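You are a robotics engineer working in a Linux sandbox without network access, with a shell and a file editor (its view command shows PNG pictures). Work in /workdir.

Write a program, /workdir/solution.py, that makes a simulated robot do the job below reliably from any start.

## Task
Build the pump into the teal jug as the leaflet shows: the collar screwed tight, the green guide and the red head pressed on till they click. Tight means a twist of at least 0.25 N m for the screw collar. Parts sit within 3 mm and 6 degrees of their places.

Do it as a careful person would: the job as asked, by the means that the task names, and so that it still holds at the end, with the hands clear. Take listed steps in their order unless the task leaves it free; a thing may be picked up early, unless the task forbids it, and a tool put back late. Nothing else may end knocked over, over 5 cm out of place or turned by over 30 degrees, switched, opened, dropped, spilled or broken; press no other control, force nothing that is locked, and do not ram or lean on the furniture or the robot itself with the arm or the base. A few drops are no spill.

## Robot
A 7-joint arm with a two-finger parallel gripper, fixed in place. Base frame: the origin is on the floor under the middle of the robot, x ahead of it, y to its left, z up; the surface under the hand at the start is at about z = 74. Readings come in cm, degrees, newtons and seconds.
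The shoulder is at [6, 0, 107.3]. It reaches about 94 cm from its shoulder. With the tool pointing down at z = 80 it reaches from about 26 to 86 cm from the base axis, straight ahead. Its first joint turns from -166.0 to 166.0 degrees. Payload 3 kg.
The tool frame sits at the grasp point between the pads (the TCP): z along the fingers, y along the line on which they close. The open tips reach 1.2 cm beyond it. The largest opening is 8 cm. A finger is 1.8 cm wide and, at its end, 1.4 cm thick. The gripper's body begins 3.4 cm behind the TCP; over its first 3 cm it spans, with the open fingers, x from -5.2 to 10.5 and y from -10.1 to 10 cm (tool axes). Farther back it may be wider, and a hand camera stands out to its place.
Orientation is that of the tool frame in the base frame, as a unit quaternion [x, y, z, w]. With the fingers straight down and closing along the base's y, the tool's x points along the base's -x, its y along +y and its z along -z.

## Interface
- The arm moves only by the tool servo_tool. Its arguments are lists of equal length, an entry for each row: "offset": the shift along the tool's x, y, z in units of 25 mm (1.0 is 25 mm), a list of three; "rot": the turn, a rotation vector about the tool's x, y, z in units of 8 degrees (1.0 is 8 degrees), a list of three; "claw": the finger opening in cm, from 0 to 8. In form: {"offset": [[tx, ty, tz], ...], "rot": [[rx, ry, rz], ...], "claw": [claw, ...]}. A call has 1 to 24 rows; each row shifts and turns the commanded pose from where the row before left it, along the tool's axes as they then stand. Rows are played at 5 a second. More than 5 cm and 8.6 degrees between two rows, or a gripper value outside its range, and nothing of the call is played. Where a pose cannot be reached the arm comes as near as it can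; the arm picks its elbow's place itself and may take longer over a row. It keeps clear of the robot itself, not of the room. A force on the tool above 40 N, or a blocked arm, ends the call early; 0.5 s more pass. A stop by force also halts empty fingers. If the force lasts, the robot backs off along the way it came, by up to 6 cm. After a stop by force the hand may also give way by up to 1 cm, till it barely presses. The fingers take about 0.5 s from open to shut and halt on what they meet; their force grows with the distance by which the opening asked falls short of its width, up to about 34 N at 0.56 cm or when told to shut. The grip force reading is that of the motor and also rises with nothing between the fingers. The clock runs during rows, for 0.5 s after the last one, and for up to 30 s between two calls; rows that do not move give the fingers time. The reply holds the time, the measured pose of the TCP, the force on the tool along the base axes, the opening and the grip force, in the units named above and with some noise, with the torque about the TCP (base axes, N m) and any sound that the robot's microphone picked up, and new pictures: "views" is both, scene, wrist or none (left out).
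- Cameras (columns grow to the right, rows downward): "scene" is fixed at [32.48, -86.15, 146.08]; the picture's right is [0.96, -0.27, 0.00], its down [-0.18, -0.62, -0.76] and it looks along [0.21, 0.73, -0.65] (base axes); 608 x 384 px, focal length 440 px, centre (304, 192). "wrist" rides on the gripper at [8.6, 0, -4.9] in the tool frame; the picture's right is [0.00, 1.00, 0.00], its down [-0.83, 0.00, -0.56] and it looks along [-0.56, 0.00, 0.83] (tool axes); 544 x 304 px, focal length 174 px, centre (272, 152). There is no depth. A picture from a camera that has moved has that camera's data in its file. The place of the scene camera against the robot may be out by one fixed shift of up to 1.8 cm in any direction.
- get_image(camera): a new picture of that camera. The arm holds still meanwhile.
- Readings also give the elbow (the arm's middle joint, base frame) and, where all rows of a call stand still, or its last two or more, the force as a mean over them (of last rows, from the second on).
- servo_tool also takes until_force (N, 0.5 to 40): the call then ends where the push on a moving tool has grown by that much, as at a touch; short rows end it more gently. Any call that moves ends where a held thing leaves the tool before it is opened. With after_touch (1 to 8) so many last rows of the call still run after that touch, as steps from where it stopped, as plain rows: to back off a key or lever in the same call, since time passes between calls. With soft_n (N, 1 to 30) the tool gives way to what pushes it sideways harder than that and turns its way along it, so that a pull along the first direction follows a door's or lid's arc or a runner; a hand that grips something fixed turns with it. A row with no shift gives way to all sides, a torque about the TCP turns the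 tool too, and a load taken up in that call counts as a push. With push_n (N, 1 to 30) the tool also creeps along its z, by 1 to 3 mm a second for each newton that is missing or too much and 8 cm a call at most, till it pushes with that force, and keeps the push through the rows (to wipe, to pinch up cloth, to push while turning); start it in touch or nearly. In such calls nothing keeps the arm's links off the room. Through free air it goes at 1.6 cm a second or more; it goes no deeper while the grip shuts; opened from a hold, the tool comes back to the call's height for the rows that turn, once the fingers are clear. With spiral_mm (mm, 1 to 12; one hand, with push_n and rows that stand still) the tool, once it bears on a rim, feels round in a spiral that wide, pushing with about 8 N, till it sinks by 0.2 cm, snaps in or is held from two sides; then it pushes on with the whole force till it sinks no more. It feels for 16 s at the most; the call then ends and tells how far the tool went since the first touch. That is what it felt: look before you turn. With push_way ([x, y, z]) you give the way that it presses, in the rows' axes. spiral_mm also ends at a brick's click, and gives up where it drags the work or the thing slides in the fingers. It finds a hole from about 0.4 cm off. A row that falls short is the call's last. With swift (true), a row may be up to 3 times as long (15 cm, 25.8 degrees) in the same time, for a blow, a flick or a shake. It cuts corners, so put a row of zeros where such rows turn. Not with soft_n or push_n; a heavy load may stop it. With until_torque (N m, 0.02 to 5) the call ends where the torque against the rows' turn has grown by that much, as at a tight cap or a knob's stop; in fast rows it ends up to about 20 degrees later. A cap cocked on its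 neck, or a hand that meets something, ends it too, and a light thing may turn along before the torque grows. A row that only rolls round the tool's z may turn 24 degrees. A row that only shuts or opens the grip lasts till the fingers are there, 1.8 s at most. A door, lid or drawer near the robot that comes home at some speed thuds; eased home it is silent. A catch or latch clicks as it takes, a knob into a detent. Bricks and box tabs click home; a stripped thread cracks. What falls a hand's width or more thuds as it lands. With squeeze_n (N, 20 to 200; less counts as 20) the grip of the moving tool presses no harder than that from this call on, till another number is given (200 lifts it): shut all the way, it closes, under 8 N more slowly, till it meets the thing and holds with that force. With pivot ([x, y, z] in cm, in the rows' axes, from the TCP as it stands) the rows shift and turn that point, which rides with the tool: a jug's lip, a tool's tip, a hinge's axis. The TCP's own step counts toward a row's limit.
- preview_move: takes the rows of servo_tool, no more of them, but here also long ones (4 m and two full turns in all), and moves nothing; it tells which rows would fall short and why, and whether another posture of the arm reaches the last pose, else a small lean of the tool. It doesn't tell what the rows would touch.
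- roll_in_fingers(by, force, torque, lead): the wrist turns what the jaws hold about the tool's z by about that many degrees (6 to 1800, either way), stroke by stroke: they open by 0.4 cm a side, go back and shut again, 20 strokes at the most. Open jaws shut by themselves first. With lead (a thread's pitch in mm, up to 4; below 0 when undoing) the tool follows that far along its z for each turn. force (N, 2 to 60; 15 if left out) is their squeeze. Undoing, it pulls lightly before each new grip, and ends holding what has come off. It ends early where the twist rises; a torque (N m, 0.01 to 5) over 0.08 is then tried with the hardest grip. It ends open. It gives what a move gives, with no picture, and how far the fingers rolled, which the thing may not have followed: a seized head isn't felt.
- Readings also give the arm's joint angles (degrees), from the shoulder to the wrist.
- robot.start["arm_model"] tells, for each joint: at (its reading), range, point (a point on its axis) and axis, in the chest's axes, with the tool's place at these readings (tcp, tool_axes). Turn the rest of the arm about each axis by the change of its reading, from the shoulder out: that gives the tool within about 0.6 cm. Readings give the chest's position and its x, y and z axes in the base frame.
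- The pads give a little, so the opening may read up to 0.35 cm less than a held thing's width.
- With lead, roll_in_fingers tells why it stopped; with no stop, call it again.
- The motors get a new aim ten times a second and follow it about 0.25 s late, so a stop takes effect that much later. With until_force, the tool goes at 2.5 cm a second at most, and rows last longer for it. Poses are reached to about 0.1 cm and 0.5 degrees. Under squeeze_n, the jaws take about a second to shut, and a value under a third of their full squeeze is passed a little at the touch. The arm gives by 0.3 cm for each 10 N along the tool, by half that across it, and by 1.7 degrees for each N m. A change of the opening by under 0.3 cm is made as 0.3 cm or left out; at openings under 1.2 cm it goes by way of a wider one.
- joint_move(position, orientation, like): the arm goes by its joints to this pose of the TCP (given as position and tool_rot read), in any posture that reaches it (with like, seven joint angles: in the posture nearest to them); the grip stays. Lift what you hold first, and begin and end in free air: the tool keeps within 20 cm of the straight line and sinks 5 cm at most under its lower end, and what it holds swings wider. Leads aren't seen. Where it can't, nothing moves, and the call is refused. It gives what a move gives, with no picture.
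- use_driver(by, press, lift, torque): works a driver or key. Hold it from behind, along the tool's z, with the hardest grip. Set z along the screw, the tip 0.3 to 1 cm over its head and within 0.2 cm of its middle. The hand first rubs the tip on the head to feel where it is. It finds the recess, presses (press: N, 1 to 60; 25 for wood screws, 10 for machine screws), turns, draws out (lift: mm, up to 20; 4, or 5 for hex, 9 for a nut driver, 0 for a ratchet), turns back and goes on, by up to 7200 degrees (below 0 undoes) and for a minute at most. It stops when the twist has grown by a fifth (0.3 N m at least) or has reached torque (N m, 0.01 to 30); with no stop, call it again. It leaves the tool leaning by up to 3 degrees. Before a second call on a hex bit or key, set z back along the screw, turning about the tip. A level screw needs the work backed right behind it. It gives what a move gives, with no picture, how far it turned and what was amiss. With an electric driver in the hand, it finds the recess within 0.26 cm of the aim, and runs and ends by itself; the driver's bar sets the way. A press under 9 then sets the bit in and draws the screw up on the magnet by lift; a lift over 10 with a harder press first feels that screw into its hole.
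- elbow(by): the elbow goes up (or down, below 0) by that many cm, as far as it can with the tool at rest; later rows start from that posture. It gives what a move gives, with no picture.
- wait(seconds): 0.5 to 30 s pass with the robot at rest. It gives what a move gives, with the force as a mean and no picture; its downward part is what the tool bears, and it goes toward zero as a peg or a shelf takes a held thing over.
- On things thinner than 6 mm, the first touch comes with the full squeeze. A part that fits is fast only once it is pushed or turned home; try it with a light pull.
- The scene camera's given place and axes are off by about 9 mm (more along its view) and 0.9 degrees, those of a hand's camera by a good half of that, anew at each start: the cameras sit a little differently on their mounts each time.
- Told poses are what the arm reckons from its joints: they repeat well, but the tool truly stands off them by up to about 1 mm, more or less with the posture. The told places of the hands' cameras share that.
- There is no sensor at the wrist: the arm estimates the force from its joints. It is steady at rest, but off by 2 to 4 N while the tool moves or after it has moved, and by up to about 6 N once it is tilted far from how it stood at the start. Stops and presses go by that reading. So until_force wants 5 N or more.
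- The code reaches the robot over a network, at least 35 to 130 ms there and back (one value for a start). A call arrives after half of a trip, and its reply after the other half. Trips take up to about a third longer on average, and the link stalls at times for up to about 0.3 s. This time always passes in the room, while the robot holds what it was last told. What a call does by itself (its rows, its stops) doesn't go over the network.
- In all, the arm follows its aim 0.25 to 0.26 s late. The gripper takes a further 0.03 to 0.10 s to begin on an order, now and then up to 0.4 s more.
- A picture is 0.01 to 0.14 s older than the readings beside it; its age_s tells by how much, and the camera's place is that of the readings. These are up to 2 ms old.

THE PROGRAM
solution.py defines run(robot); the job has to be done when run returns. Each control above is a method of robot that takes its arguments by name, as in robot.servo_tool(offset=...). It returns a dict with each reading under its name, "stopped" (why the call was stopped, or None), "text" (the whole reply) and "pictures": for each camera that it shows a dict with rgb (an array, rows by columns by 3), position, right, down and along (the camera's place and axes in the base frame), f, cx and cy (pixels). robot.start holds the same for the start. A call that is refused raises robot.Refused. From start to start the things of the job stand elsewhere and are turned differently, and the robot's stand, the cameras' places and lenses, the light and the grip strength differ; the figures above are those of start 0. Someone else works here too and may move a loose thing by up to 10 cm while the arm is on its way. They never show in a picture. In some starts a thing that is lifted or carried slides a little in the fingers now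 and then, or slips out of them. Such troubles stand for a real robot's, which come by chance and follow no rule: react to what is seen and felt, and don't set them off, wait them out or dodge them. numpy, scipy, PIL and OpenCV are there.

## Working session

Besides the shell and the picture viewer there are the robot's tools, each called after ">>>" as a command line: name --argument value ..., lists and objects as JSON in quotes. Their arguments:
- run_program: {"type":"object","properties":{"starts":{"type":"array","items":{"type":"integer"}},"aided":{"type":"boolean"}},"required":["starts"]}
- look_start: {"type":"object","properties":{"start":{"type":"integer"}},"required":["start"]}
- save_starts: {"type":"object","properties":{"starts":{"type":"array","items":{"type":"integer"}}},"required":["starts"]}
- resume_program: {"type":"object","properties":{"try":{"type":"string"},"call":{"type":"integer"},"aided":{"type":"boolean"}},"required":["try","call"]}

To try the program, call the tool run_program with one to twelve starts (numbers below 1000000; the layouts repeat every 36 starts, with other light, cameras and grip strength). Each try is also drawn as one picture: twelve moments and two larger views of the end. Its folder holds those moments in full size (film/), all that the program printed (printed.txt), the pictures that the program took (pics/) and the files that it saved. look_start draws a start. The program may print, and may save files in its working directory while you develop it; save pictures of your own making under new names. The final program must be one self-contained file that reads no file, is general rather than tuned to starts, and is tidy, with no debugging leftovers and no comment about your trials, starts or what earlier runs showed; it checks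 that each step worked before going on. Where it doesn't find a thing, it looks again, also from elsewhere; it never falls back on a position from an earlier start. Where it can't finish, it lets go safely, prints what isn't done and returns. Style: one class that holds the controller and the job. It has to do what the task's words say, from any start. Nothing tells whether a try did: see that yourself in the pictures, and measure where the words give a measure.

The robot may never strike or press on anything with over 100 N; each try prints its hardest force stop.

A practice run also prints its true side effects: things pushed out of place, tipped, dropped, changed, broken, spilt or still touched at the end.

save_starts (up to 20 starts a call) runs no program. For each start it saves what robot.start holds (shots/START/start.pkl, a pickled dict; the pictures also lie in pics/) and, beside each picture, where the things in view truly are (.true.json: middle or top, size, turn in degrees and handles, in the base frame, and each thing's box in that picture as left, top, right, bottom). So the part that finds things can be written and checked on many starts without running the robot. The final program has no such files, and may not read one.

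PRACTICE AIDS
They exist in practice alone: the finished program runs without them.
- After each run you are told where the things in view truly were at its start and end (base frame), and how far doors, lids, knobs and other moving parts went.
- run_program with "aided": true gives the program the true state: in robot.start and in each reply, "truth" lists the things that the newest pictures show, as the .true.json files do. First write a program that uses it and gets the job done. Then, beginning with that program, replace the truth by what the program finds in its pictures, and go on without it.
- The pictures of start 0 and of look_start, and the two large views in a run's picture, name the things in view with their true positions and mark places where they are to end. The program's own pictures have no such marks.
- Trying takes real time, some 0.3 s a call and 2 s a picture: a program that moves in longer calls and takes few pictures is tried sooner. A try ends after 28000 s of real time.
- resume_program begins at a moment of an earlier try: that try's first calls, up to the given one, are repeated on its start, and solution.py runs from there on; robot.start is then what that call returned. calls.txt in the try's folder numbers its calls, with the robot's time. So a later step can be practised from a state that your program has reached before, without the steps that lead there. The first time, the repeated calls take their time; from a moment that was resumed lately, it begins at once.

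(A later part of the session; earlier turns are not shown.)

```bash
cd /workdir; ls; ls src dev; wc -l src/*; cat mk.sh; cat src/a_head.py
```

```text
dev
mk.sh
pics
runs
shots
solution.py
src
src_old
start0
dev:
__pycache__
a.txt
armv.py
b.txt
base.py
bench.py
bench0.pkl
col.py
d2.py
dbg.py
dg.py
ev.py
exp.py
fx.py
fx2.py
g1.py
geo.py
hd.py
kin.py
lay.py
m.png
m1.png
m2.png
old.py
pump.py
q1.py
q2.py
q3.py
q4.py
q5.py
q6.py
rec.py
rp.py
sh.py
shapes.py
shp.py
st
t.sh
t1.py
tab.py
tab2.py
tp.py
tr.py
ts1.py
ts2.py
ts3.py
tv.py
u.py
vis.py

src:
a_head.py
b_parts.py
c_arm.py
d_see.py
e_plan.py
f_job.py
  187 src/a_head.py
  227 src/b_parts.py
  261 src/c_arm.py
  247 src/d_see.py
  161 src/e_plan.py
  346 src/f_job.py
 1429 total
cd /workdir; cat src/[a-z]_*.py > dev/pump.py
"""Builds the paint pump into the teal jug, in the order that the leaflet shows.

Lengths are in cm, angles in degrees and forces in N.  A pose is a pair
(position, axes).  The bench frame has its origin on the table under the jug's
neck, x towards the leaflet and y to the left.  A part's frame has its origin
in the middle of the end that points down in the pump, and z along its axis.
"""
from collections import namedtuple
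from types import SimpleNamespace

import cv2
import numpy as np
from scipy.ndimage import maximum_filter
from scipy.optimize import minimize
from scipy.spatial.transform import Rotation

UP = np.array([0.0, 0.0, 1.0])
EYE = np.eye(3)
TABLE_Z = 74.0
CAMERA_IN_TOOL = np.array([8.6, 0.0, -4.9])
STIFFNESS = 22.0  # of the arm, in N per cm
# The forearm as balls: place along it and across it from the wrist, and radius.
FOREARM = np.array([(0, 0, 5.4), (0, 4, 5.4), (0, 7.5, 5.4), (-6, 8, 4.5), (-12, 7.5, 4.3), (-18, 5, 4.8),
                    (-24, 1, 5.8), (-31, 0, 6)])
MOUNT_SPREAD = [0.4, 0.4, 0.8, 0.4, 0.4, 0.4]

# Fixtures as boxes in the bench frame: x from, x to, y from, y to, height.
PLATES = [(-7, 7, -8.5, 8.5, 0.6), (3, 9, 15.5, 30.5, 0.6)]
CRADLE = [(-6.2, 6.2, -3.4, 3.4, 3.0), (-3.4, 3.4, -6.2, 6.2, 3.0)]
STAND = [(3.8, 8.2, 24.3, 30, 7.8), (5.3, 6.7, 17.2, 18.6, 2.4)]
SCREWS = [(x, y) for x in (-5.9, 5.9) for y in (-7.4, 7.4)] + [(3.9, 16.4), (8.1, 16.4)]
JUG_HALF, JUG_CORNER, JUG_SHOULDER, NECK_TOP = 5.0, 2.0, 11.6, 13.4
# The leaflet leans back from the middle of its foot: depth, half width, height.
LEAFLET = np.array([12.8, 21.2, 27.2])
TABLE_EDGE_X, WALL_X = -37.0, 37.0

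# The steps in their order.  Heights are those of a part's lower end over the table.
#   stations: where along its axis the part may be gripped, best first;  width: its width there
#   lean: best pitch of the hand;  base: the part whose axis it has to meet
#   mouth: height at which it meets the pump;  engaged: height from which it may be let go;  seat: height at home
#   rim: height of what the fingers would land on;  push: force with which the hand brings it in
#   tips: opening of the fingertips that press it home, if it needs that
Step = namedtuple("Step", "stations width squeeze lean base mouth engaged seat rim push tips")
STEPS = {
    "seal": Step((1.35,), 3.7, 20, 0, "neck", 13.4, 13.15, 12.2, 13.4, 16, 1.9),
    "barrel": Step((9.9, 8.6, 7.4), 2.55, 30, 0, "seal", 13.7, 7.6, 2.18, 13.7, 12, 1.4),
    "ball": Step((0.65,), 1.3, 20, 0, "barrel", 15.4, 16.2, 8.15, 15.4, 8, None),
    "spring": Step((3.3, 2.6), 1.85, 30, 0, "barrel", 15.4, 14.4, 8.6, 15.4, 8, None),
    "piston": Step((5.2, 6.2, 4.2), 1.0, 30, 0, "barrel", 15.4, 14.2, 12.57, 15.4, 24, 0.0),
    "collar": Step((1.4,), 4.7, 30, -35, "barrel", 19.6, 13.35, 13.0, 11.6, 8, None),
    "guide": Step((1.3,), 3.2, 30, 0, "piston", 19.6, 15.3, 14.66, 14.35, 14, 1.4),
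    "ring": Step((0.75,), 2.1, 20, 0, "piston", 19.6, 18.0, 16.36, 16.36, 8, 1.4),
    "head": Step((2.1,), 3.58, 30, 0, "piston", 19.6, 19.25, 18.42, 17.6, 24, 0.0),
}
Grasp = namedtuple("Grasp", "pose joints opening width station")
PUSH_FITS, SNAP_FITS = ("seal", "barrel", "guide", "head"), ("guide", "head")
COLLAR_HOME = 12.35
COLLAR_GRIP = np.array([0.3, 0.0, 0.4])  # the point of the tool that lies on the collar's axis while it screws
TIGHT = 0.25  # N m
TRAVEL_Z = 100.0  # height to which the hand has to be able to rise from wherever it goes
HOVER = 4.0  # height from which the hand takes its last look at a part
SPOUT_HEADING = -90.0  # against the jug's heading
# Spots of the bench to look at, and from which heading: round the jug, and farther out.
NEAR_SPOTS = [(-16, -25, 0), (-14, 0, 0), (-16, 28, 0), (0, 36, 90), (12, 20, 180), (12, 0, 180), (6, -24, 180),
              (0, -12, 90)]
FAR_SPOTS = [(-4, -42, 0), (-26, -38, -90), (-28, -12, 0), (-28, 14, 0), (-22, 44, 90), (6, 46, 0), (0, 12, -90),
             (16, 34, -90), (16, -34, 90), (8, 0, 90)]


# -------------------------------------------------------------------- geometry

def unit(v):
    return v / np.linalg.norm(v, axis=-1, keepdims=True)


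def grid(*axes):
    return np.stack(np.meshgrid(*axes, indexing="ij"), -1).reshape(-1, len(axes)).astype(float)


def wrap(angle):
    return (angle + 180) % 360 - 180


def ramp(value, low, high):
    return np.clip((value - low) / (high - low), 0, 1)


def turn(axis, angle):
    """Rotation matrix (or matrices) about an axis."""
    return Rotation.from_rotvec(np.multiply.outer(angle, axis), degrees=True).as_matrix()


def turn_between(a, b):
    """Rotation vector that carries the axes a onto the axes b."""
    return Rotation.from_matrix(b @ np.swapaxes(a, -1, -2)).as_rotvec(degrees=True)


def heading_of(v):
    return np.degrees(np.arctan2(v[..., 1], v[..., 0]))


def tilt_of(axes):
    return np.degrees(np.arccos(np.clip(axes[..., 2, 2], -1, 1)))


def place(pose, points):
    """Points given in the frame of a pose, in the frame that the pose is given in."""
    return np.asarray(points, float) @ pose[1].T + pose[0]


def local(pose, points):
    return (points - pose[0]) @ pose[1]


def compose(outer, inner):
    return place(outer, inner[0]), outer[1] @ inner[1]


def relative(outer, pose):
    return local(outer, pose[0]), outer[1].T @ pose[1]


def on_table(x, y, heading):
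    return np.array([x, y, TABLE_Z]), turn(UP, heading)


def tool_axes(heading, pitch=0.0, roll=0.0):
    """Fingers down, the camera looking along `heading`; `pitch` swings the fingers that way, `roll` across it."""
    return turn(UP, heading) @ turn(EYE[0], roll) @ turn(-EYE[1], pitch) @ np.diag([-1.0, 1, -1])


def box_distance(offsets, half):
    """Signed distance of points from a box with the given half sizes."""
    d = np.abs(offsets) - half
    return np.linalg.norm(np.maximum(d, 0), axis=-1) + np.minimum(d.max(-1), 0)


def box_points(x0, x1, y0, y1, top):
    return grid([x0, x1], [y0, y1], np.linspace(0, top, 4))


def finger_balls(opening):
    """The two fingers as balls (x, y, z, radius) in the tool frame, for one opening or for an array of them."""
    balls = [(x, y, z, 0.2) for x in (-0.7, 0, 0.7) for y in (0.2, 1.2) for z in (1.0, 0.3, -0.4)]
    balls += [(x, y, z, 0.5) for x in (-0.55, 0.55) for y, z in ((1.4, -1.2), (2.0, -2.1), (2.1, -3), (1.5, -2.8))]
    balls = np.array(balls) + np.multiply.outer(opening, [[0, 0.5, 0, 0]])
    return np.concatenate([balls, balls * [1, -1, 1, 1]], -2)


def carried(balls, positions, axes):
    """The centres of balls that ride on the tool, for each of its poses."""
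    return positions[:, None] + balls[..., :3] @ np.swapaxes(axes, 1, 2)


def hand_balls():
    """The gripper's body, the camera and the last link as balls in the tool frame."""
    span = np.linspace(-9.2, 9.2, 17)
    return np.vstack([
        grid([-1.1, 1.1], span, [-4.3], [0.9]), grid([-1.4, 1.4], span[::2], [-5.8], [1.0]),
        grid([-1.5, 1.5], np.linspace(-8.7, 8.7, 9), [-7.6, -9.6], [1.5]),
        grid([-4.7, -3.5], [-1.2, 0, 1.2], [-4.8, -6.2, -7.7], [0.6]),
        grid([9.15], [-0.6, 0.6], [-6.4], [1.7]), [(4, 0, -8.8, 0.9), (5.4, 0, -8.2, 0.9), (6.8, 0, -7.7, 0.9)],
        grid([-1.6, 1.6], [-7], [-12.6], [2.1]), [(0, 6, -12, 1.8), (0, 8.5, -11.5, 1.8)],
        grid([0], [0], [-14.3, -16.5, -19, -22, -25], [4.7])])


def rim_points(x0, x1, y0, y1, z, margin):
    """Points round a rectangle, `margin` outside it."""
    return np.vstack([grid([x0 - margin, x1 + margin], np.linspace(y0 + 1, y1 - 1, 9), [z]),
                      grid(np.linspace(x0 + 1, x1 - 1, 7), [y0 - margin, y1 + margin], [z])])


def leaflet_rim(margin):
    """Points along the foot and the lower sides of the leaflet, `margin` outside it."""
    depth, half, top = LEAFLET
    face = np.vstack([grid([-margin], np.linspace(1 - half, half - 1, 21)),
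                      grid(np.linspace(1, 16, 10), [-half - margin, half + margin])])
    return face[:, [0, 1, 0]] * [depth, np.hypot(depth, top), top] / np.hypot(depth, top)


HAND = hand_balls()
# What the pictures show at points of a fixture: map, points and weight.
BENCH_MARKS = [("jug", grid(np.linspace(-4, 4, 4), np.linspace(-4, 4, 4), [7.5, 10]), 0.5),
               ("wood", np.vstack([rim_points(*plate[:4], 0.3, -0.5) for plate in PLATES]), 1),
               ("wood", np.vstack([rim_points(*plate[:4], 0.3, 0.5) for plate in PLATES]), -1),
               ("wood", grid([4.3, 7.7], [24.8, 29.5], [2, 4.5, 7.4]), 0.3)]
LEAFLET_MARKS = [("paper", leaflet_rim(-0.7), 1), ("paper", leaflet_rim(0.7), -1)]
```

```bash
cd /workdir; cat src/b_parts.py src/c_arm.py
```

```text
# -------------------------------------------------------------------- shapes of the parts

def tube(inner, outer, low, high):
    return [(inner, low), (outer, low), (outer, high), (inner, high)]


# Half sections (radius, height) of the round parts, counter-clockwise.
SECTIONS = {name: np.array(section, float) for name, section in {
    "neck": tube(1.6, 1.85, 0, NECK_TOP),
    "seal": [(1.38, 0), (1.5, 0), (1.52, 1.2), (1.85, 1.2), (1.85, 1.5), (1.38, 1.5)],
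    "barrel": [(0, 0), (0.41, 0), (0.41, 4.9), (1.275, 5.9), (1.275, 11.45), (1.86, 11.45), (1.86, 11.75),
               (1.275, 11.75), (1.275, 13.2), (1.1, 13.2), (1.1, 6.2), (0, 6.2)],
    "ball": [(0.65 * np.sin(a), 0.65 - 0.65 * np.cos(a)) for a in np.linspace(0, np.pi, 13)],
    "spring": tube(0.7, 0.92, 0, 4.0),
    "piston": [(0, 0), (1.0, 0), (1.0, 0.95), (0.5, 0.95), (0.5, 6.9), (0.42, 7.0), (0, 7.0)],
    "collar": [(2.0, 0), (2.35, 0), (2.35, 2.0), (1.33, 2.0), (1.33, 1.7), (2.0, 1.7)],
    "guide": [(0.54, 0), (0.94, 0), (0.94, 0.7), (1.6, 0.7), (1.6, 1.7), (0.54, 1.7)],
    "ring": tube(0.65, 1.05, 0, 1.2),
    "head": [(0, 0), (1.45, 0), (1.45, 1.0), (1.28, 1.05), (1.36, 1.6), (1.79, 2.15), (1.79, 2.25), (1.2, 2.35),
             (0, 2.4)],
}.items()}
SPOUT = np.array([(x, 0, 1.8, 0.37) for x in np.linspace(1.5, 4.8, 15)] + [(5.17, 0, 1.5, 0.37), (5.37, 0, 1.1, 0.37)])
# The ways in which a part can rest, handiest first: tilt of its axis, and turn about that axis.
# The parts that are easiest to tell come first.
RESTS = {
    "seal": [(0, 0), (74, 0), (180, 0)], "piston": [(0, 0), (95, 0)], "guide": [(0, 0), (47, 0), (90, 0), (180, 0)],
    "ring": [(0, 0), (90, 0)], "head": [(0, 0), (80, 76), (80, -76), (175, 0)],
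    "collar": [(0, 0), (90, 0), (180, 0)], "barrel": [(84, 0)], "spring": [(0, 0), (90, 0)], "ball": [(0, 0)],
}


def distance_table(section):
    """Signed distance from a half section, 40 cells to the cm, from 4 cm under it."""
    solid = np.zeros((860, 260), np.uint8)
    cv2.fillPoly(solid, [np.round((section + [0, 4]) * 40).astype(np.int32)], 1)
    return (cv2.distanceTransform(1 - solid, cv2.DIST_L2, 0) - cv2.distanceTransform(solid, cv2.DIST_L2, 0)) / 40


DISTANCES = {name: distance_table(section) for name, section in SECTIONS.items()}


def sample(image, pixels):
    """Bilinear values of an image at pixels of any array shape."""
    flat = pixels.reshape(-1, 2).astype(np.float32)
    rows = np.resize(flat, (len(flat) // 1000 + 1, 1000, 2))
    values = cv2.remap(image, rows, None, cv2.INTER_LINEAR, borderMode=cv2.BORDER_REPLICATE)
    return values.reshape((-1,) + image.shape[2:])[:len(flat)].reshape(pixels.shape[:-1] + image.shape[2:])


def part_distance(name, p):
    """Signed distance from a part of points in its frame."""
    radius, height = np.hypot(p[..., 0], p[..., 1]), p[..., 2]
    widest, top = SECTIONS[name].max(0)
    distance = np.maximum(sample(DISTANCES[name], np.stack([radius, height + 4], -1) * 40),
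                          np.maximum(radius - widest, np.abs(height - top / 2) - top / 2))
    if name == "head":
        for ball in SPOUT:
            distance = np.minimum(distance, np.linalg.norm(p - ball[:3], axis=-1) - ball[3])
    return distance


def width_at(name, stations):
    """The width of a part at some places along its axis."""
    radii = maximum_filter(((DISTANCES[name] < 0) * np.arange(260)).max(1), 11) / 40
    return 2 * radii[np.round((stations + 4) * 40).astype(int)]


def part_balls(name, pose):
    """Balls that roughly fill a part."""
    radii, heights = SECTIONS[name].T
    balls = [(0, 0, z, radii[np.abs(heights - z) < 1.1].max(initial=0.5)) for z in np.arange(0.5, heights.max(), 1.0)]
    balls = np.vstack([balls, SPOUT]) if name == "head" else np.array(balls)
    return np.column_stack([place(pose, balls[:, :3]), balls[:, 3]])


def part_points(name):
    """Points on the rims of a part, in its frame."""
    radius, height = SECTIONS[name].T
    rims = np.column_stack([radius, 0 * radius, height]) @ turn(UP, np.arange(0, 360, 15.0))
    return np.vstack([rims.reshape(-1, 3), SPOUT[:, :3] if name == "head" else np.empty((0, 3))])


def middle_of(name):
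    return UP * SECTIONS[name][:, 1].max() / 2


def open_width(name):
    """The opening of the fingers that lets all of a part through."""
    return 2 * SECTIONS[name][:, 0].max() + 0.8


def gripped(name, pose, station):
    """The pose in the tool frame into which the closing jaws bring a part that they meet at a station of its axis."""
    contact, axis = place(pose, station * UP), pose[1][:, 2]
    axes = Rotation.align_vectors([unit(axis * [1, 0, 1])], [axis])[0].as_matrix() @ pose[1]
    axes = tool_axes(0) if name == "ball" else axes
    return contact * [1, 0, 1] - station * axes[:, 2], axes


def resting_pose(name, axes, spot):
    """Pose of a part with the given axes that rests with its middle over a spot."""
    return spot - axes @ middle_of(name) * [1, 1, 0] - UP * (part_points(name) @ axes[2]).min(), axes


def resting_freedom(pose):
    """The shifts and turns by which a resting part may differ from the pose that is supposed."""
    return [0.3, 0.3, 0.01, 0.05, 0.05, 3] if tilt_of(pose[1]) < 1 else [0.3, 0.3, 0.05, 1.5, 1.5, 3]


def outline(name, eye):
    """The edges of a part that show from `eye`, all in the part's frame.

    Gives points, tangents, outward directions across the line of sight, and which points are on the silhouette.
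    """
    section = SECTIONS[name]
    sides = np.roll(section, -1, 0) - section
    normals = unit(sides[:, ::-1] * [1, -1])
    rows = []
    for corner, side, before, after in zip(section, sides, np.roll(normals, 1, 0), normals):
        if corner[0] > 0.01 and before[0] * after[1] > before[1] * after[0]:
            angles = np.linspace(0, 2 * np.pi, int(16 + 18 * corner[0]), endpoint=False)
            towards = np.column_stack([eye[0] * np.cos(angles) + eye[1] * np.sin(angles), 0 * angles + eye[2]]) - corner
            faces = np.sum(towards @ np.transpose([before, after]) > 0, 1)
            shown = (faces == 1) | ((faces == 2) & (before @ after < 0.3))
            rows += [(*corner, *unit(before + after), angle, 0) for angle in angles[shown]]
        count = int(np.linalg.norm(side) / 0.2) + 1
        for spot in corner + np.outer((np.arange(count) + 0.5) / count, side) if after[0] > 0.2 else []:
            cosine = (spot[0] - after[1] * (eye[2] - spot[1]) / after[0]) / (np.hypot(*eye[:2]) + 1e-6)
            if abs(cosine) < 1:
                rows += [(*spot, *after, np.arctan2(eye[1], eye[0]) + way * np.arccos(cosine), 1) for way in (1, -1)]
    radius, height, outward, upward, angle, limb = np.transpose(rows)[..., None]
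    radial = np.hstack([np.cos(angle), np.sin(angle), 0 * angle])
    points, normals = radius * radial + height * UP, outward * radial + upward * UP
    tangents = np.where(limb, outward * UP - upward * radial, np.cross(UP, radial))
    if name == "head":
        centres, along = np.tile(SPOUT[1:-1], (2, 1)), np.tile(unit(SPOUT[2:, :3] - SPOUT[:-2, :3]), (2, 1))
        across = unit(np.cross(along, eye - centres[:, :3])) * np.repeat([1, -1], len(SPOUT) - 2)[:, None]
        points = np.vstack([points, centres[:, :3] + across * centres[:, 3:]])
        tangents, normals = np.vstack([tangents, along]), np.vstack([normals, across])
    sight = unit(eye - points)
    across = unit(np.cross(tangents, sight))
    across *= np.sign((across * normals).sum(1, keepdims=True))
    steps = np.arange(0.08, 6, 0.12)[:, None, None]
    visible = part_distance(name, points + 0.04 * normals + steps * sight).min(0) > 0
    silhouette = part_distance(name, points + 0.12 * across + (2 * steps - 6) * sight).min(0) > 0
    return points[visible], tangents[visible], across[visible], silhouette[visible]


# -------------------------------------------------------------------- pictures

# Colours against the table's grey: hue, spread of the hue and least chroma.
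HUES = {"head": (-4, 16, 0.55), "seal": (-39, 11, 0.65), "ring": (-80, 13, 0.7), "guide": (-136, 20, 0.45),
        "piston": (122, 24, 0.27), "jug": (180, 20, 0.3), "wood": (-57, 18, 0.25)}


def project(picture, points):
    """Pixels (column, row) of points."""
    q = local(picture.camera, points)
    return q[..., :2] / np.maximum(q[..., 2:], 0.1) * picture.f + picture.centre


def blur(image, sigma):
    return cv2.GaussianBlur(image.astype(np.float32), (0, 0), sigma)


def table_grey(rgb):
    """Median colour of the nearly neutral pixels in the middle of a picture."""
    rows, columns = rgb.shape[:2]
    pixels = rgb[rows // 8:3 * rows // 4, columns // 5:4 * columns // 5].reshape(-1, 3) + 4
    return np.median(pixels[np.ptp(pixels, axis=1) < 0.3 * pixels.max(1)], 0)


def background(light, cell):
    """Brightness of what surrounds each pixel, over 15 cells."""
    small = cv2.resize(light, None, fx=1 / cell, fy=1 / cell, interpolation=cv2.INTER_AREA)
    small = cv2.medianBlur(np.clip(small * 50 + 180, 0, 255).astype(np.uint8), 15)
    return (cv2.resize(blur(small, 1), light.shape[::-1]) - 179.5) / 50


def evidence_maps(rgb, grey):
    """For each thing a map of how much the pixels look like it, from 0 to 1."""
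    red, light, blue = np.moveaxis(np.log((blur(rgb, 0.7) + 4) / grey).astype(np.float32), -1, 0)
    hue, chroma = np.degrees(np.arctan2(blue - light, red - light)), np.hypot(blue - light, red - light)
    maps = {name: ramp(chroma, 0.7 * least, least) * ramp(np.abs(wrap(hue - middle)), spread + 8, spread)
            for name, (middle, spread, least) in HUES.items()}
    neutral, relief = ramp(chroma, 0.3, 0.2), light - background(light, 8)
    maps["collar"] = ramp(chroma, 0.45, 0.3) * ramp(relief, -0.2, -0.5)
    maps["barrel"] = neutral * ramp(relief + 2 * (red - blue - background(red - blue, 8)), 0.08, 0.35)
    maps["wood"] *= 1 - maps["seal"]
    maps["paper"] = ramp(chroma, 0.35, 0.25) * ramp(light + 2 * (red - blue), 0.25, 0.5)
    maps["spring"] = ramp(blur(np.abs(light - blur(light, 2)), 1), 0.02, 0.08) * blur(neutral, 1) ** 4
    maps["ball"] = np.maximum(maps["spring"], ramp(background(np.minimum(chroma, 0.4), 2) - chroma, 0.08, 0.2))
    return {name: values.astype(np.float32) for name, values in maps.items()}


def uncovered(picture, clouds, margin=2):
    """Mask of the pixels outside the convex hulls of some point clouds, and off the picture's border."""
    mask = np.pad(np.ones(np.subtract(picture.rgb.shape[:2], 2), np.uint8), 1)
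    for cloud in clouds:
        cloud = cloud[local(picture.camera, cloud)[:, 2] > 1]
        if len(cloud) > 2:
            cv2.fillConvexPoly(mask, cv2.convexHull(np.round(project(picture, cloud)).astype(np.int32)), 0)
    return cv2.erode(mask, np.ones((2 * margin + 1,) * 2, np.uint8)).astype(np.float32)


def finger_clouds(picture):
    """Pad and shank of each finger as they stand in a picture."""
    pad = grid([-0.9, 0.9], [0, 1.4], [1.2, -0.7])
    shank = np.vstack([grid([-1, 1], [0.5, 1.6], [-0.7]), grid([-1.1, 1.1], [0.9, 2.7], [-2.4, -3.4])])
    return [place(picture.tool, (cloud + [0, picture.opening / 2, 0]) * [1, side, 1])
            for cloud in (pad, shank) for side in (1, -1)]


def nearest_edges(rgb, pixels, normals, reach):
    """Offsets along the normals, up to `reach` pixels, of the nearest clear edges, and their strengths."""
    steps = np.arange(-reach - 1, reach + 1.01, 0.25)
    line = pixels[:, None] + normals[:, None] * steps[:, None]
    profile = np.mean([sample(rgb, line + side * normals[:, None, ::-1] * [1, -1]) for side in (-1, 0, 1)], 0)
    slope, steps = np.linalg.norm(profile[:, 4:] - profile[:, :-4], axis=2), steps[2:-2]
    peaks = slope >= maximum_filter(slope, (1, 3))
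    best = (peaks * np.minimum(slope, 22) * np.exp(-1.5 * (steps / reach) ** 2))[:, 2:-2].argmax(1) + 2
    around = np.clip(best[:, None] + np.arange(-4, 5), 0, len(steps) - 1)
    slope = np.take_along_axis(slope, around, 1)
    weights = np.maximum(slope - 0.5 * slope.max(1, keepdims=True), 0) + 1e-9
    return (weights * steps[around]).sum(1) / weights.sum(1), slope.max(1)


# -------------------------------------------------------------------- controller and job

def strain(joints):
    """How awkward some postures of the arm are."""
    return 3 * ramp(np.abs(joints[:, 2]), 15, 45) + 2 * ramp(joints[:, 3], 142, 156) + 2 * ramp(joints[:, 5], 15, -15)


class Stuck(Exception):
    """The job can't be carried on."""


class Mishap(Exception):
    """A step went wrong in a way that another try may mend."""


class PumpBuilder:
    """Finds the parts with the cameras, and builds them into the jug one by one."""

    def __init__(self, robot):
        self.robot = robot
        self.model = {key: np.array(value, float) for key, value in robot.start["arm_model"].items()}
        self.chest = np.array(robot.start["chest position"])
        self.shoulder = self.chest + self.model["point"][0]
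        self.clicked = False  # whether a snap was heard since the last part was taken up
        self.read(robot.start)
        self.aim = self.pose
        self.claw = 8.0
        self.mount = np.zeros(6)  # shift and turn of the wrist camera against its told place
        self.greys = {}
        self.bench = self.leaflet = None
        self.parts = {}  # poses of the parts that lie about or sit in the jug
        self.seated = ["neck"]
        self.held = self.grip = None  # the part in the hand, and its pose in the tool frame
        self.held_width = 0.0
        self.pump_pictures = []  # the latest close-ups of the top of the pump
        self.false_leads = []  # names and spots at which a closer look showed no such part

    # ---------------------------------------------------------------- arm model

    def chain(self, joints):
        """Tool positions, tool axes, joint points and joint axes for rows of joint angles."""
        m = self.model
        axes, shift = np.tile(EYE, (len(joints), 1, 1)), np.tile(self.chest, (len(joints), 1))
        points, directions = [], []
        for i in range(7):
            points.append(axes @ m["point"][i] + shift)
            directions.append(axes @ m["axis"][i])
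            axes = axes @ turn(unit(m["axis"][i]), joints[:, i] - m["at"][i])
            shift = points[-1] - axes @ m["point"][i]
        return axes @ m["tcp"] + shift, axes @ m["tool_axes"].T, np.stack(points, 1), np.stack(directions, 1)

    def solve(self, positions, axes, seeds=None):
        """Elbow-up joint angles for tool poses, and by how much they miss them: zero where they reach them."""
        low, high = self.model["range"].T + [[6], [-6]]
        low[2:5], high[2:5] = (-50, 33, -100), (50, 156, 100)
        if seeds is None:
            bearing = heading_of(positions - self.shoulder)
            lean = np.degrees(np.arcsin((axes[:, :, 2] * turn(UP, bearing)[:, :, 0]).sum(1).clip(-1, 1)))
            seeds = np.tile([0.0, 35, 0, 95, 0, 50, 0], (len(positions), 1))
            seeds[:, 0], seeds[:, 5] = bearing, 50 - lean
            seeds[:, 6] = wrap(bearing + 135 - heading_of(axes[:, :, 1])) - 45
        joints = np.clip(seeds, low, high)
        for step in range(30):
            at, now, points, directions = self.chain(joints)
            error = np.hstack([(positions - at) / 30, np.radians(turn_between(now, axes))])
            jacobian = np.concatenate([np.cross(directions, at[:, None] - points) / 30, directions], 2)
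            free = ((joints > low) & (joints < high)) | (step % 5 == 0)
            jacobian *= free[..., None]
            ease = -np.radians(joints) * [0, 0, 0.3, 0, 0.1, 0, 0] * free * (step < 22)
            error -= np.einsum("nj,njk->nk", ease, jacobian)
            normal = np.swapaxes(jacobian, 1, 2) @ jacobian + 1e-3 * np.eye(6)
            change = ease + (jacobian @ np.linalg.solve(normal, error[..., None]))[..., 0]
            change *= np.minimum(1, 0.4 / (np.abs(change).max(1, keepdims=True) + 1e-9))
            joints = np.clip(joints + np.degrees(change), low, high)
        at, now = self.chain(joints)[:2]
        missed = np.linalg.norm(at - positions, axis=1) + np.linalg.norm(turn_between(now, axes), axis=1) / 4
        return joints, np.maximum(missed - 0.08, 0)

    # ---------------------------------------------------------------- free space

    def fixture_distance(self, points):
        """Distance of points from the jug's body, the holders, the leaflet and the wall."""
        p = local(self.bench, points)
        boxes = [box_distance(p - [(x0 + x1) / 2, (y0 + y1) / 2, 0], [(x1 - x0) / 2, (y1 - y0) / 2, top])
                 for x0, x1, y0, y1, top in PLATES + CRADLE + STAND]
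        jug = box_distance(p, np.array([JUG_HALF, JUG_HALF, JUG_SHOULDER]) - JUG_CORNER) - JUG_CORNER
        bore = SECTIONS["neck"][:, 0].max() - np.hypot(p[..., 0], p[..., 1])
        x, y, z = np.moveaxis(local(self.leaflet, points), -1, 0)
        depth, half, top = LEAFLET
        leaflet = np.max([(z * depth - x * top) / np.hypot(depth, top), z - top, np.abs(y) - half], 0)
        return np.min(boxes + [np.maximum(jug, bore), leaflet, WALL_X - p[..., 0]], 0)

    def distance(self, points, skip=None):
        """Distance of points from the fixtures and from the parts."""
        nearest = self.fixture_distance(points)
        for name, pose in self.parts.items():
            if name != skip:
                nearest = np.minimum(nearest, part_distance(name, local(pose, points)))
        return nearest

    def ground(self, points):
        """The spots of the table or of a holder's plate that lie under points."""
        p = local(self.bench, points)
        p[..., 2] = np.max([top * (x0 < p[..., 0]) * (p[..., 0] < x1) * (y0 < p[..., 1]) * (p[..., 1] < y1)
                            for x0, x1, y0, y1, top in PLATES], 0)
        return place(self.bench, p)

    def clearance(self, balls, positions, axes, skip=None):
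        """Least gap between balls that ride on the tool and all but the table, for each pose."""
        return (self.distance(carried(balls, positions, axes), skip) - balls[..., 3]).min(1)

    def height(self, balls, positions, axes):
        """Least height over the table of balls that ride on the tool, for each pose."""
        return (carried(balls, positions, axes)[..., 2] - balls[..., 3]).min(1) - self.bench[0][2]

    def arm_clearance(self, joints):
        """Least gap between the forearm or wrist and the table or the things on it."""
        points, directions = self.chain(joints)[2:]
        centres = points[:, 5, None] + FOREARM[:, :2] @ directions[:, 4:6]
        return (np.minimum(self.distance(centres), centres[..., 2] - TABLE_Z) - FOREARM[:, 2]).min(1)

    def tool_balls(self):
        """The hand as it is now, with what it holds."""
        return np.vstack([HAND, finger_balls(self.opening)] + ([part_balls(self.held, self.grip)] if self.held else []))

    def reachable(self, positions, axes, costs):
        """Yields index and joint angles of the poses that the arm takes without touching anything, cheapest first."""
        order = np.argsort(costs)[:np.isfinite(costs).sum()]
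        for start in range(0, len(order), 120):
            batch = order[start:start + 120]
            joints, missed = self.solve(positions[batch], axes[batch])
            good = np.flatnonzero((missed == 0) & (self.arm_clearance(joints) > 0.8))
            for i in good[np.argsort((costs[batch] + strain(joints))[good])]:
                yield batch[i], joints[i]

    def accessible(self, pose, joints):
        """Whether the hand can come down to a pose from the height at which it travels."""
        return bool(self.above(pose, joints, pose[0][2] + HOVER) and self.above(pose, joints, TRAVEL_Z))

    # ---------------------------------------------------------------- motion

    def read(self, reply):
        self.reply = reply
        self.pose = (np.array(reply["position"], float), Rotation.from_quat(reply["tool_rot"]).as_matrix())
        self.joints = np.array(reply["joint angles"], float)
        self.opening = reply["opening"]
        self.clicked |= "snap" in str(reply.get("heard"))

    def play(self, offsets, turns, **options):
        """Plays rows given in cm and degrees along the tool's axes; tells whether they ran to their end."""
        for first in range(0, len(offsets), 24):
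            rows = slice(first, first + 24)
            self.read(self.robot.servo_tool(offset=(offsets[rows] / 2.5).tolist(), rot=(turns[rows] / 8).tolist(),
                                            claw=[self.claw] * len(offsets[rows]), views="none", **options))
            if self.reply["stopped"]:
                break
        self.aim = self.pose
        return not self.reply["stopped"]

    def stay(self, rows, **options):
        """Rows that stand still."""
        return self.play(np.zeros((rows, 3)), np.zeros((rows, 3)), **options)

    def check_load(self):
        """Raises a mishap if the held part has left the fingers."""
        if self.held and (self.reply["stopped"] or self.opening < self.held_width - 0.3):
            self.stay(5)
            self.held_width = self.opening
            if self.opening < 0.4:
                name, (position, axes) = self.held, compose(self.pose, self.grip)
                self.held = None
                self.parts[name] = resting_pose(name, axes, self.ground(position))
                raise Mishap(f"the {name} slipped out of the fingers")

    def move(self, position=None, axes=None, claw=None, step=3.5, rest=0, **options):
        """Straight move of the tool in rows of `step`; tells whether it ran to its end."""
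        position = self.aim[0] if position is None else position
        axes = self.aim[1] if axes is None else axes
        self.claw = self.claw if claw is None else float(min(claw, 8))
        shift, spin = position - self.aim[0], turn_between(self.aim[1], axes)
        count = int(max(1, np.ceil(np.linalg.norm(shift) / step), np.ceil(np.linalg.norm(spin) / 8)))
        frames = turn(spin, np.arange(count) / count) @ self.aim[1]
        offsets, turns = (np.pad(change / count @ frames, ((0, rest), (0, 0))) for change in (shift, spin))
        arrived = self.play(offsets, turns, **options)
        if arrived:
            self.aim = (position, axes)
        self.check_load()
        return arrived

    def settle(self, pose):
        """Takes up what is left between the tool and a pose nearby in free air."""
        for _ in range(3):
            if np.linalg.norm(self.pose[0] - pose[0]) < 0.05 and np.linalg.norm(turn_between(self.pose[1], pose[1])) < 0.5:
                break
            self.aim = self.pose
            self.move(*pose, rest=1)
        self.aim = pose

    def push(self, force, rows=10, **options):
        """Presses straight down with a force and eases off again; gives the tool's pose under the load."""
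        self.stay(rows, push_n=force, push_way=(-self.pose[1][2]).tolist(), **options)
        loaded = self.pose
        self.move(loaded[0] + UP * max(0.0, self.reply["wrist_force"][2] - 3) / STIFFNESS, rest=1)
        self.aim = self.pose
        return loaded

    def swing(self, goal):
        """Joint move to the given angles, split up where the arm refuses it in one."""
        for pieces in (1, 3, 8):
            try:
                for joints in np.linspace(self.joints, goal, pieces + 1)[1:]:
                    position, axes = (value[0] for value in self.chain(joints[None])[:2])
                    self.read(self.robot.joint_move(position=position.tolist(), like=joints.tolist(),
                                                    orientation=Rotation.from_matrix(axes).as_quat().tolist()))
                    self.aim = self.pose
                    if self.reply["stopped"]:
                        self.check_load()
                        raise Mishap("the arm was stopped on its way")
                return self.check_load()
            except self.robot.Refused:
                continue
        raise Mishap("the arm refuses to move")

    def gaps(self, joints):
        """Least gap of the arm, the hand and its load from everything, for rows of joint angles."""
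        positions, axes = self.chain(joints)[:2]
        balls = self.tool_balls()
        return np.min([self.clearance(balls, positions, axes), self.height(balls, positions, axes),
                       self.arm_clearance(joints) + 0.5], 0)

    def above(self, pose, joints, z):
        """Position and posture at height z to which the tool can rise from a pose in a straight line, or None."""
        if z <= pose[0][2]:
            return pose[0], joints
        inward = unit((self.shoulder - pose[0]) * [1, 1, 0])
        for shift in (0, 1, 2, 4, 7, 12, 18, -3, -7):
            line = np.linspace(pose[0], np.append(pose[0][:2], z) + shift * inward, 9)
            postures, missed = self.solve(line, np.tile(pose[1], (9, 1, 1)), np.tile(joints, (9, 1)))
            if not missed[1:].any():
                gaps = self.gaps(postures)
                if gaps.min() > min(gaps[0], 0.4) - 0.2:
                    return line[-1], postures[-1]
        return None

    def travel(self, pose, joints):
        """Brings the tool to a pose: straight up, over everything by the joints, and straight down."""
        for z in (0, 84, 90, 95, TRAVEL_Z, 105, 110, 116):
            leave, reach = self.above(self.pose, self.joints, z), self.above(pose, joints, z)
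            if leave and reach:
                count = int(np.abs(reach[1] - leave[1]).max() / 3) + 6
                if self.gaps(np.linspace(leave[1], reach[1], count)).min() > 1.8:
                    break
        else:
            raise Mishap("there is no free way for the arm")
        if z > self.pose[0][2] and not self.move(leave[0]):
            raise Mishap("the hand met something on its way up")
        self.swing(reach[1])
        if z > pose[0][2] and not self.move(*pose, step=2.5):
            raise Mishap("the hand met something on its way down")
```

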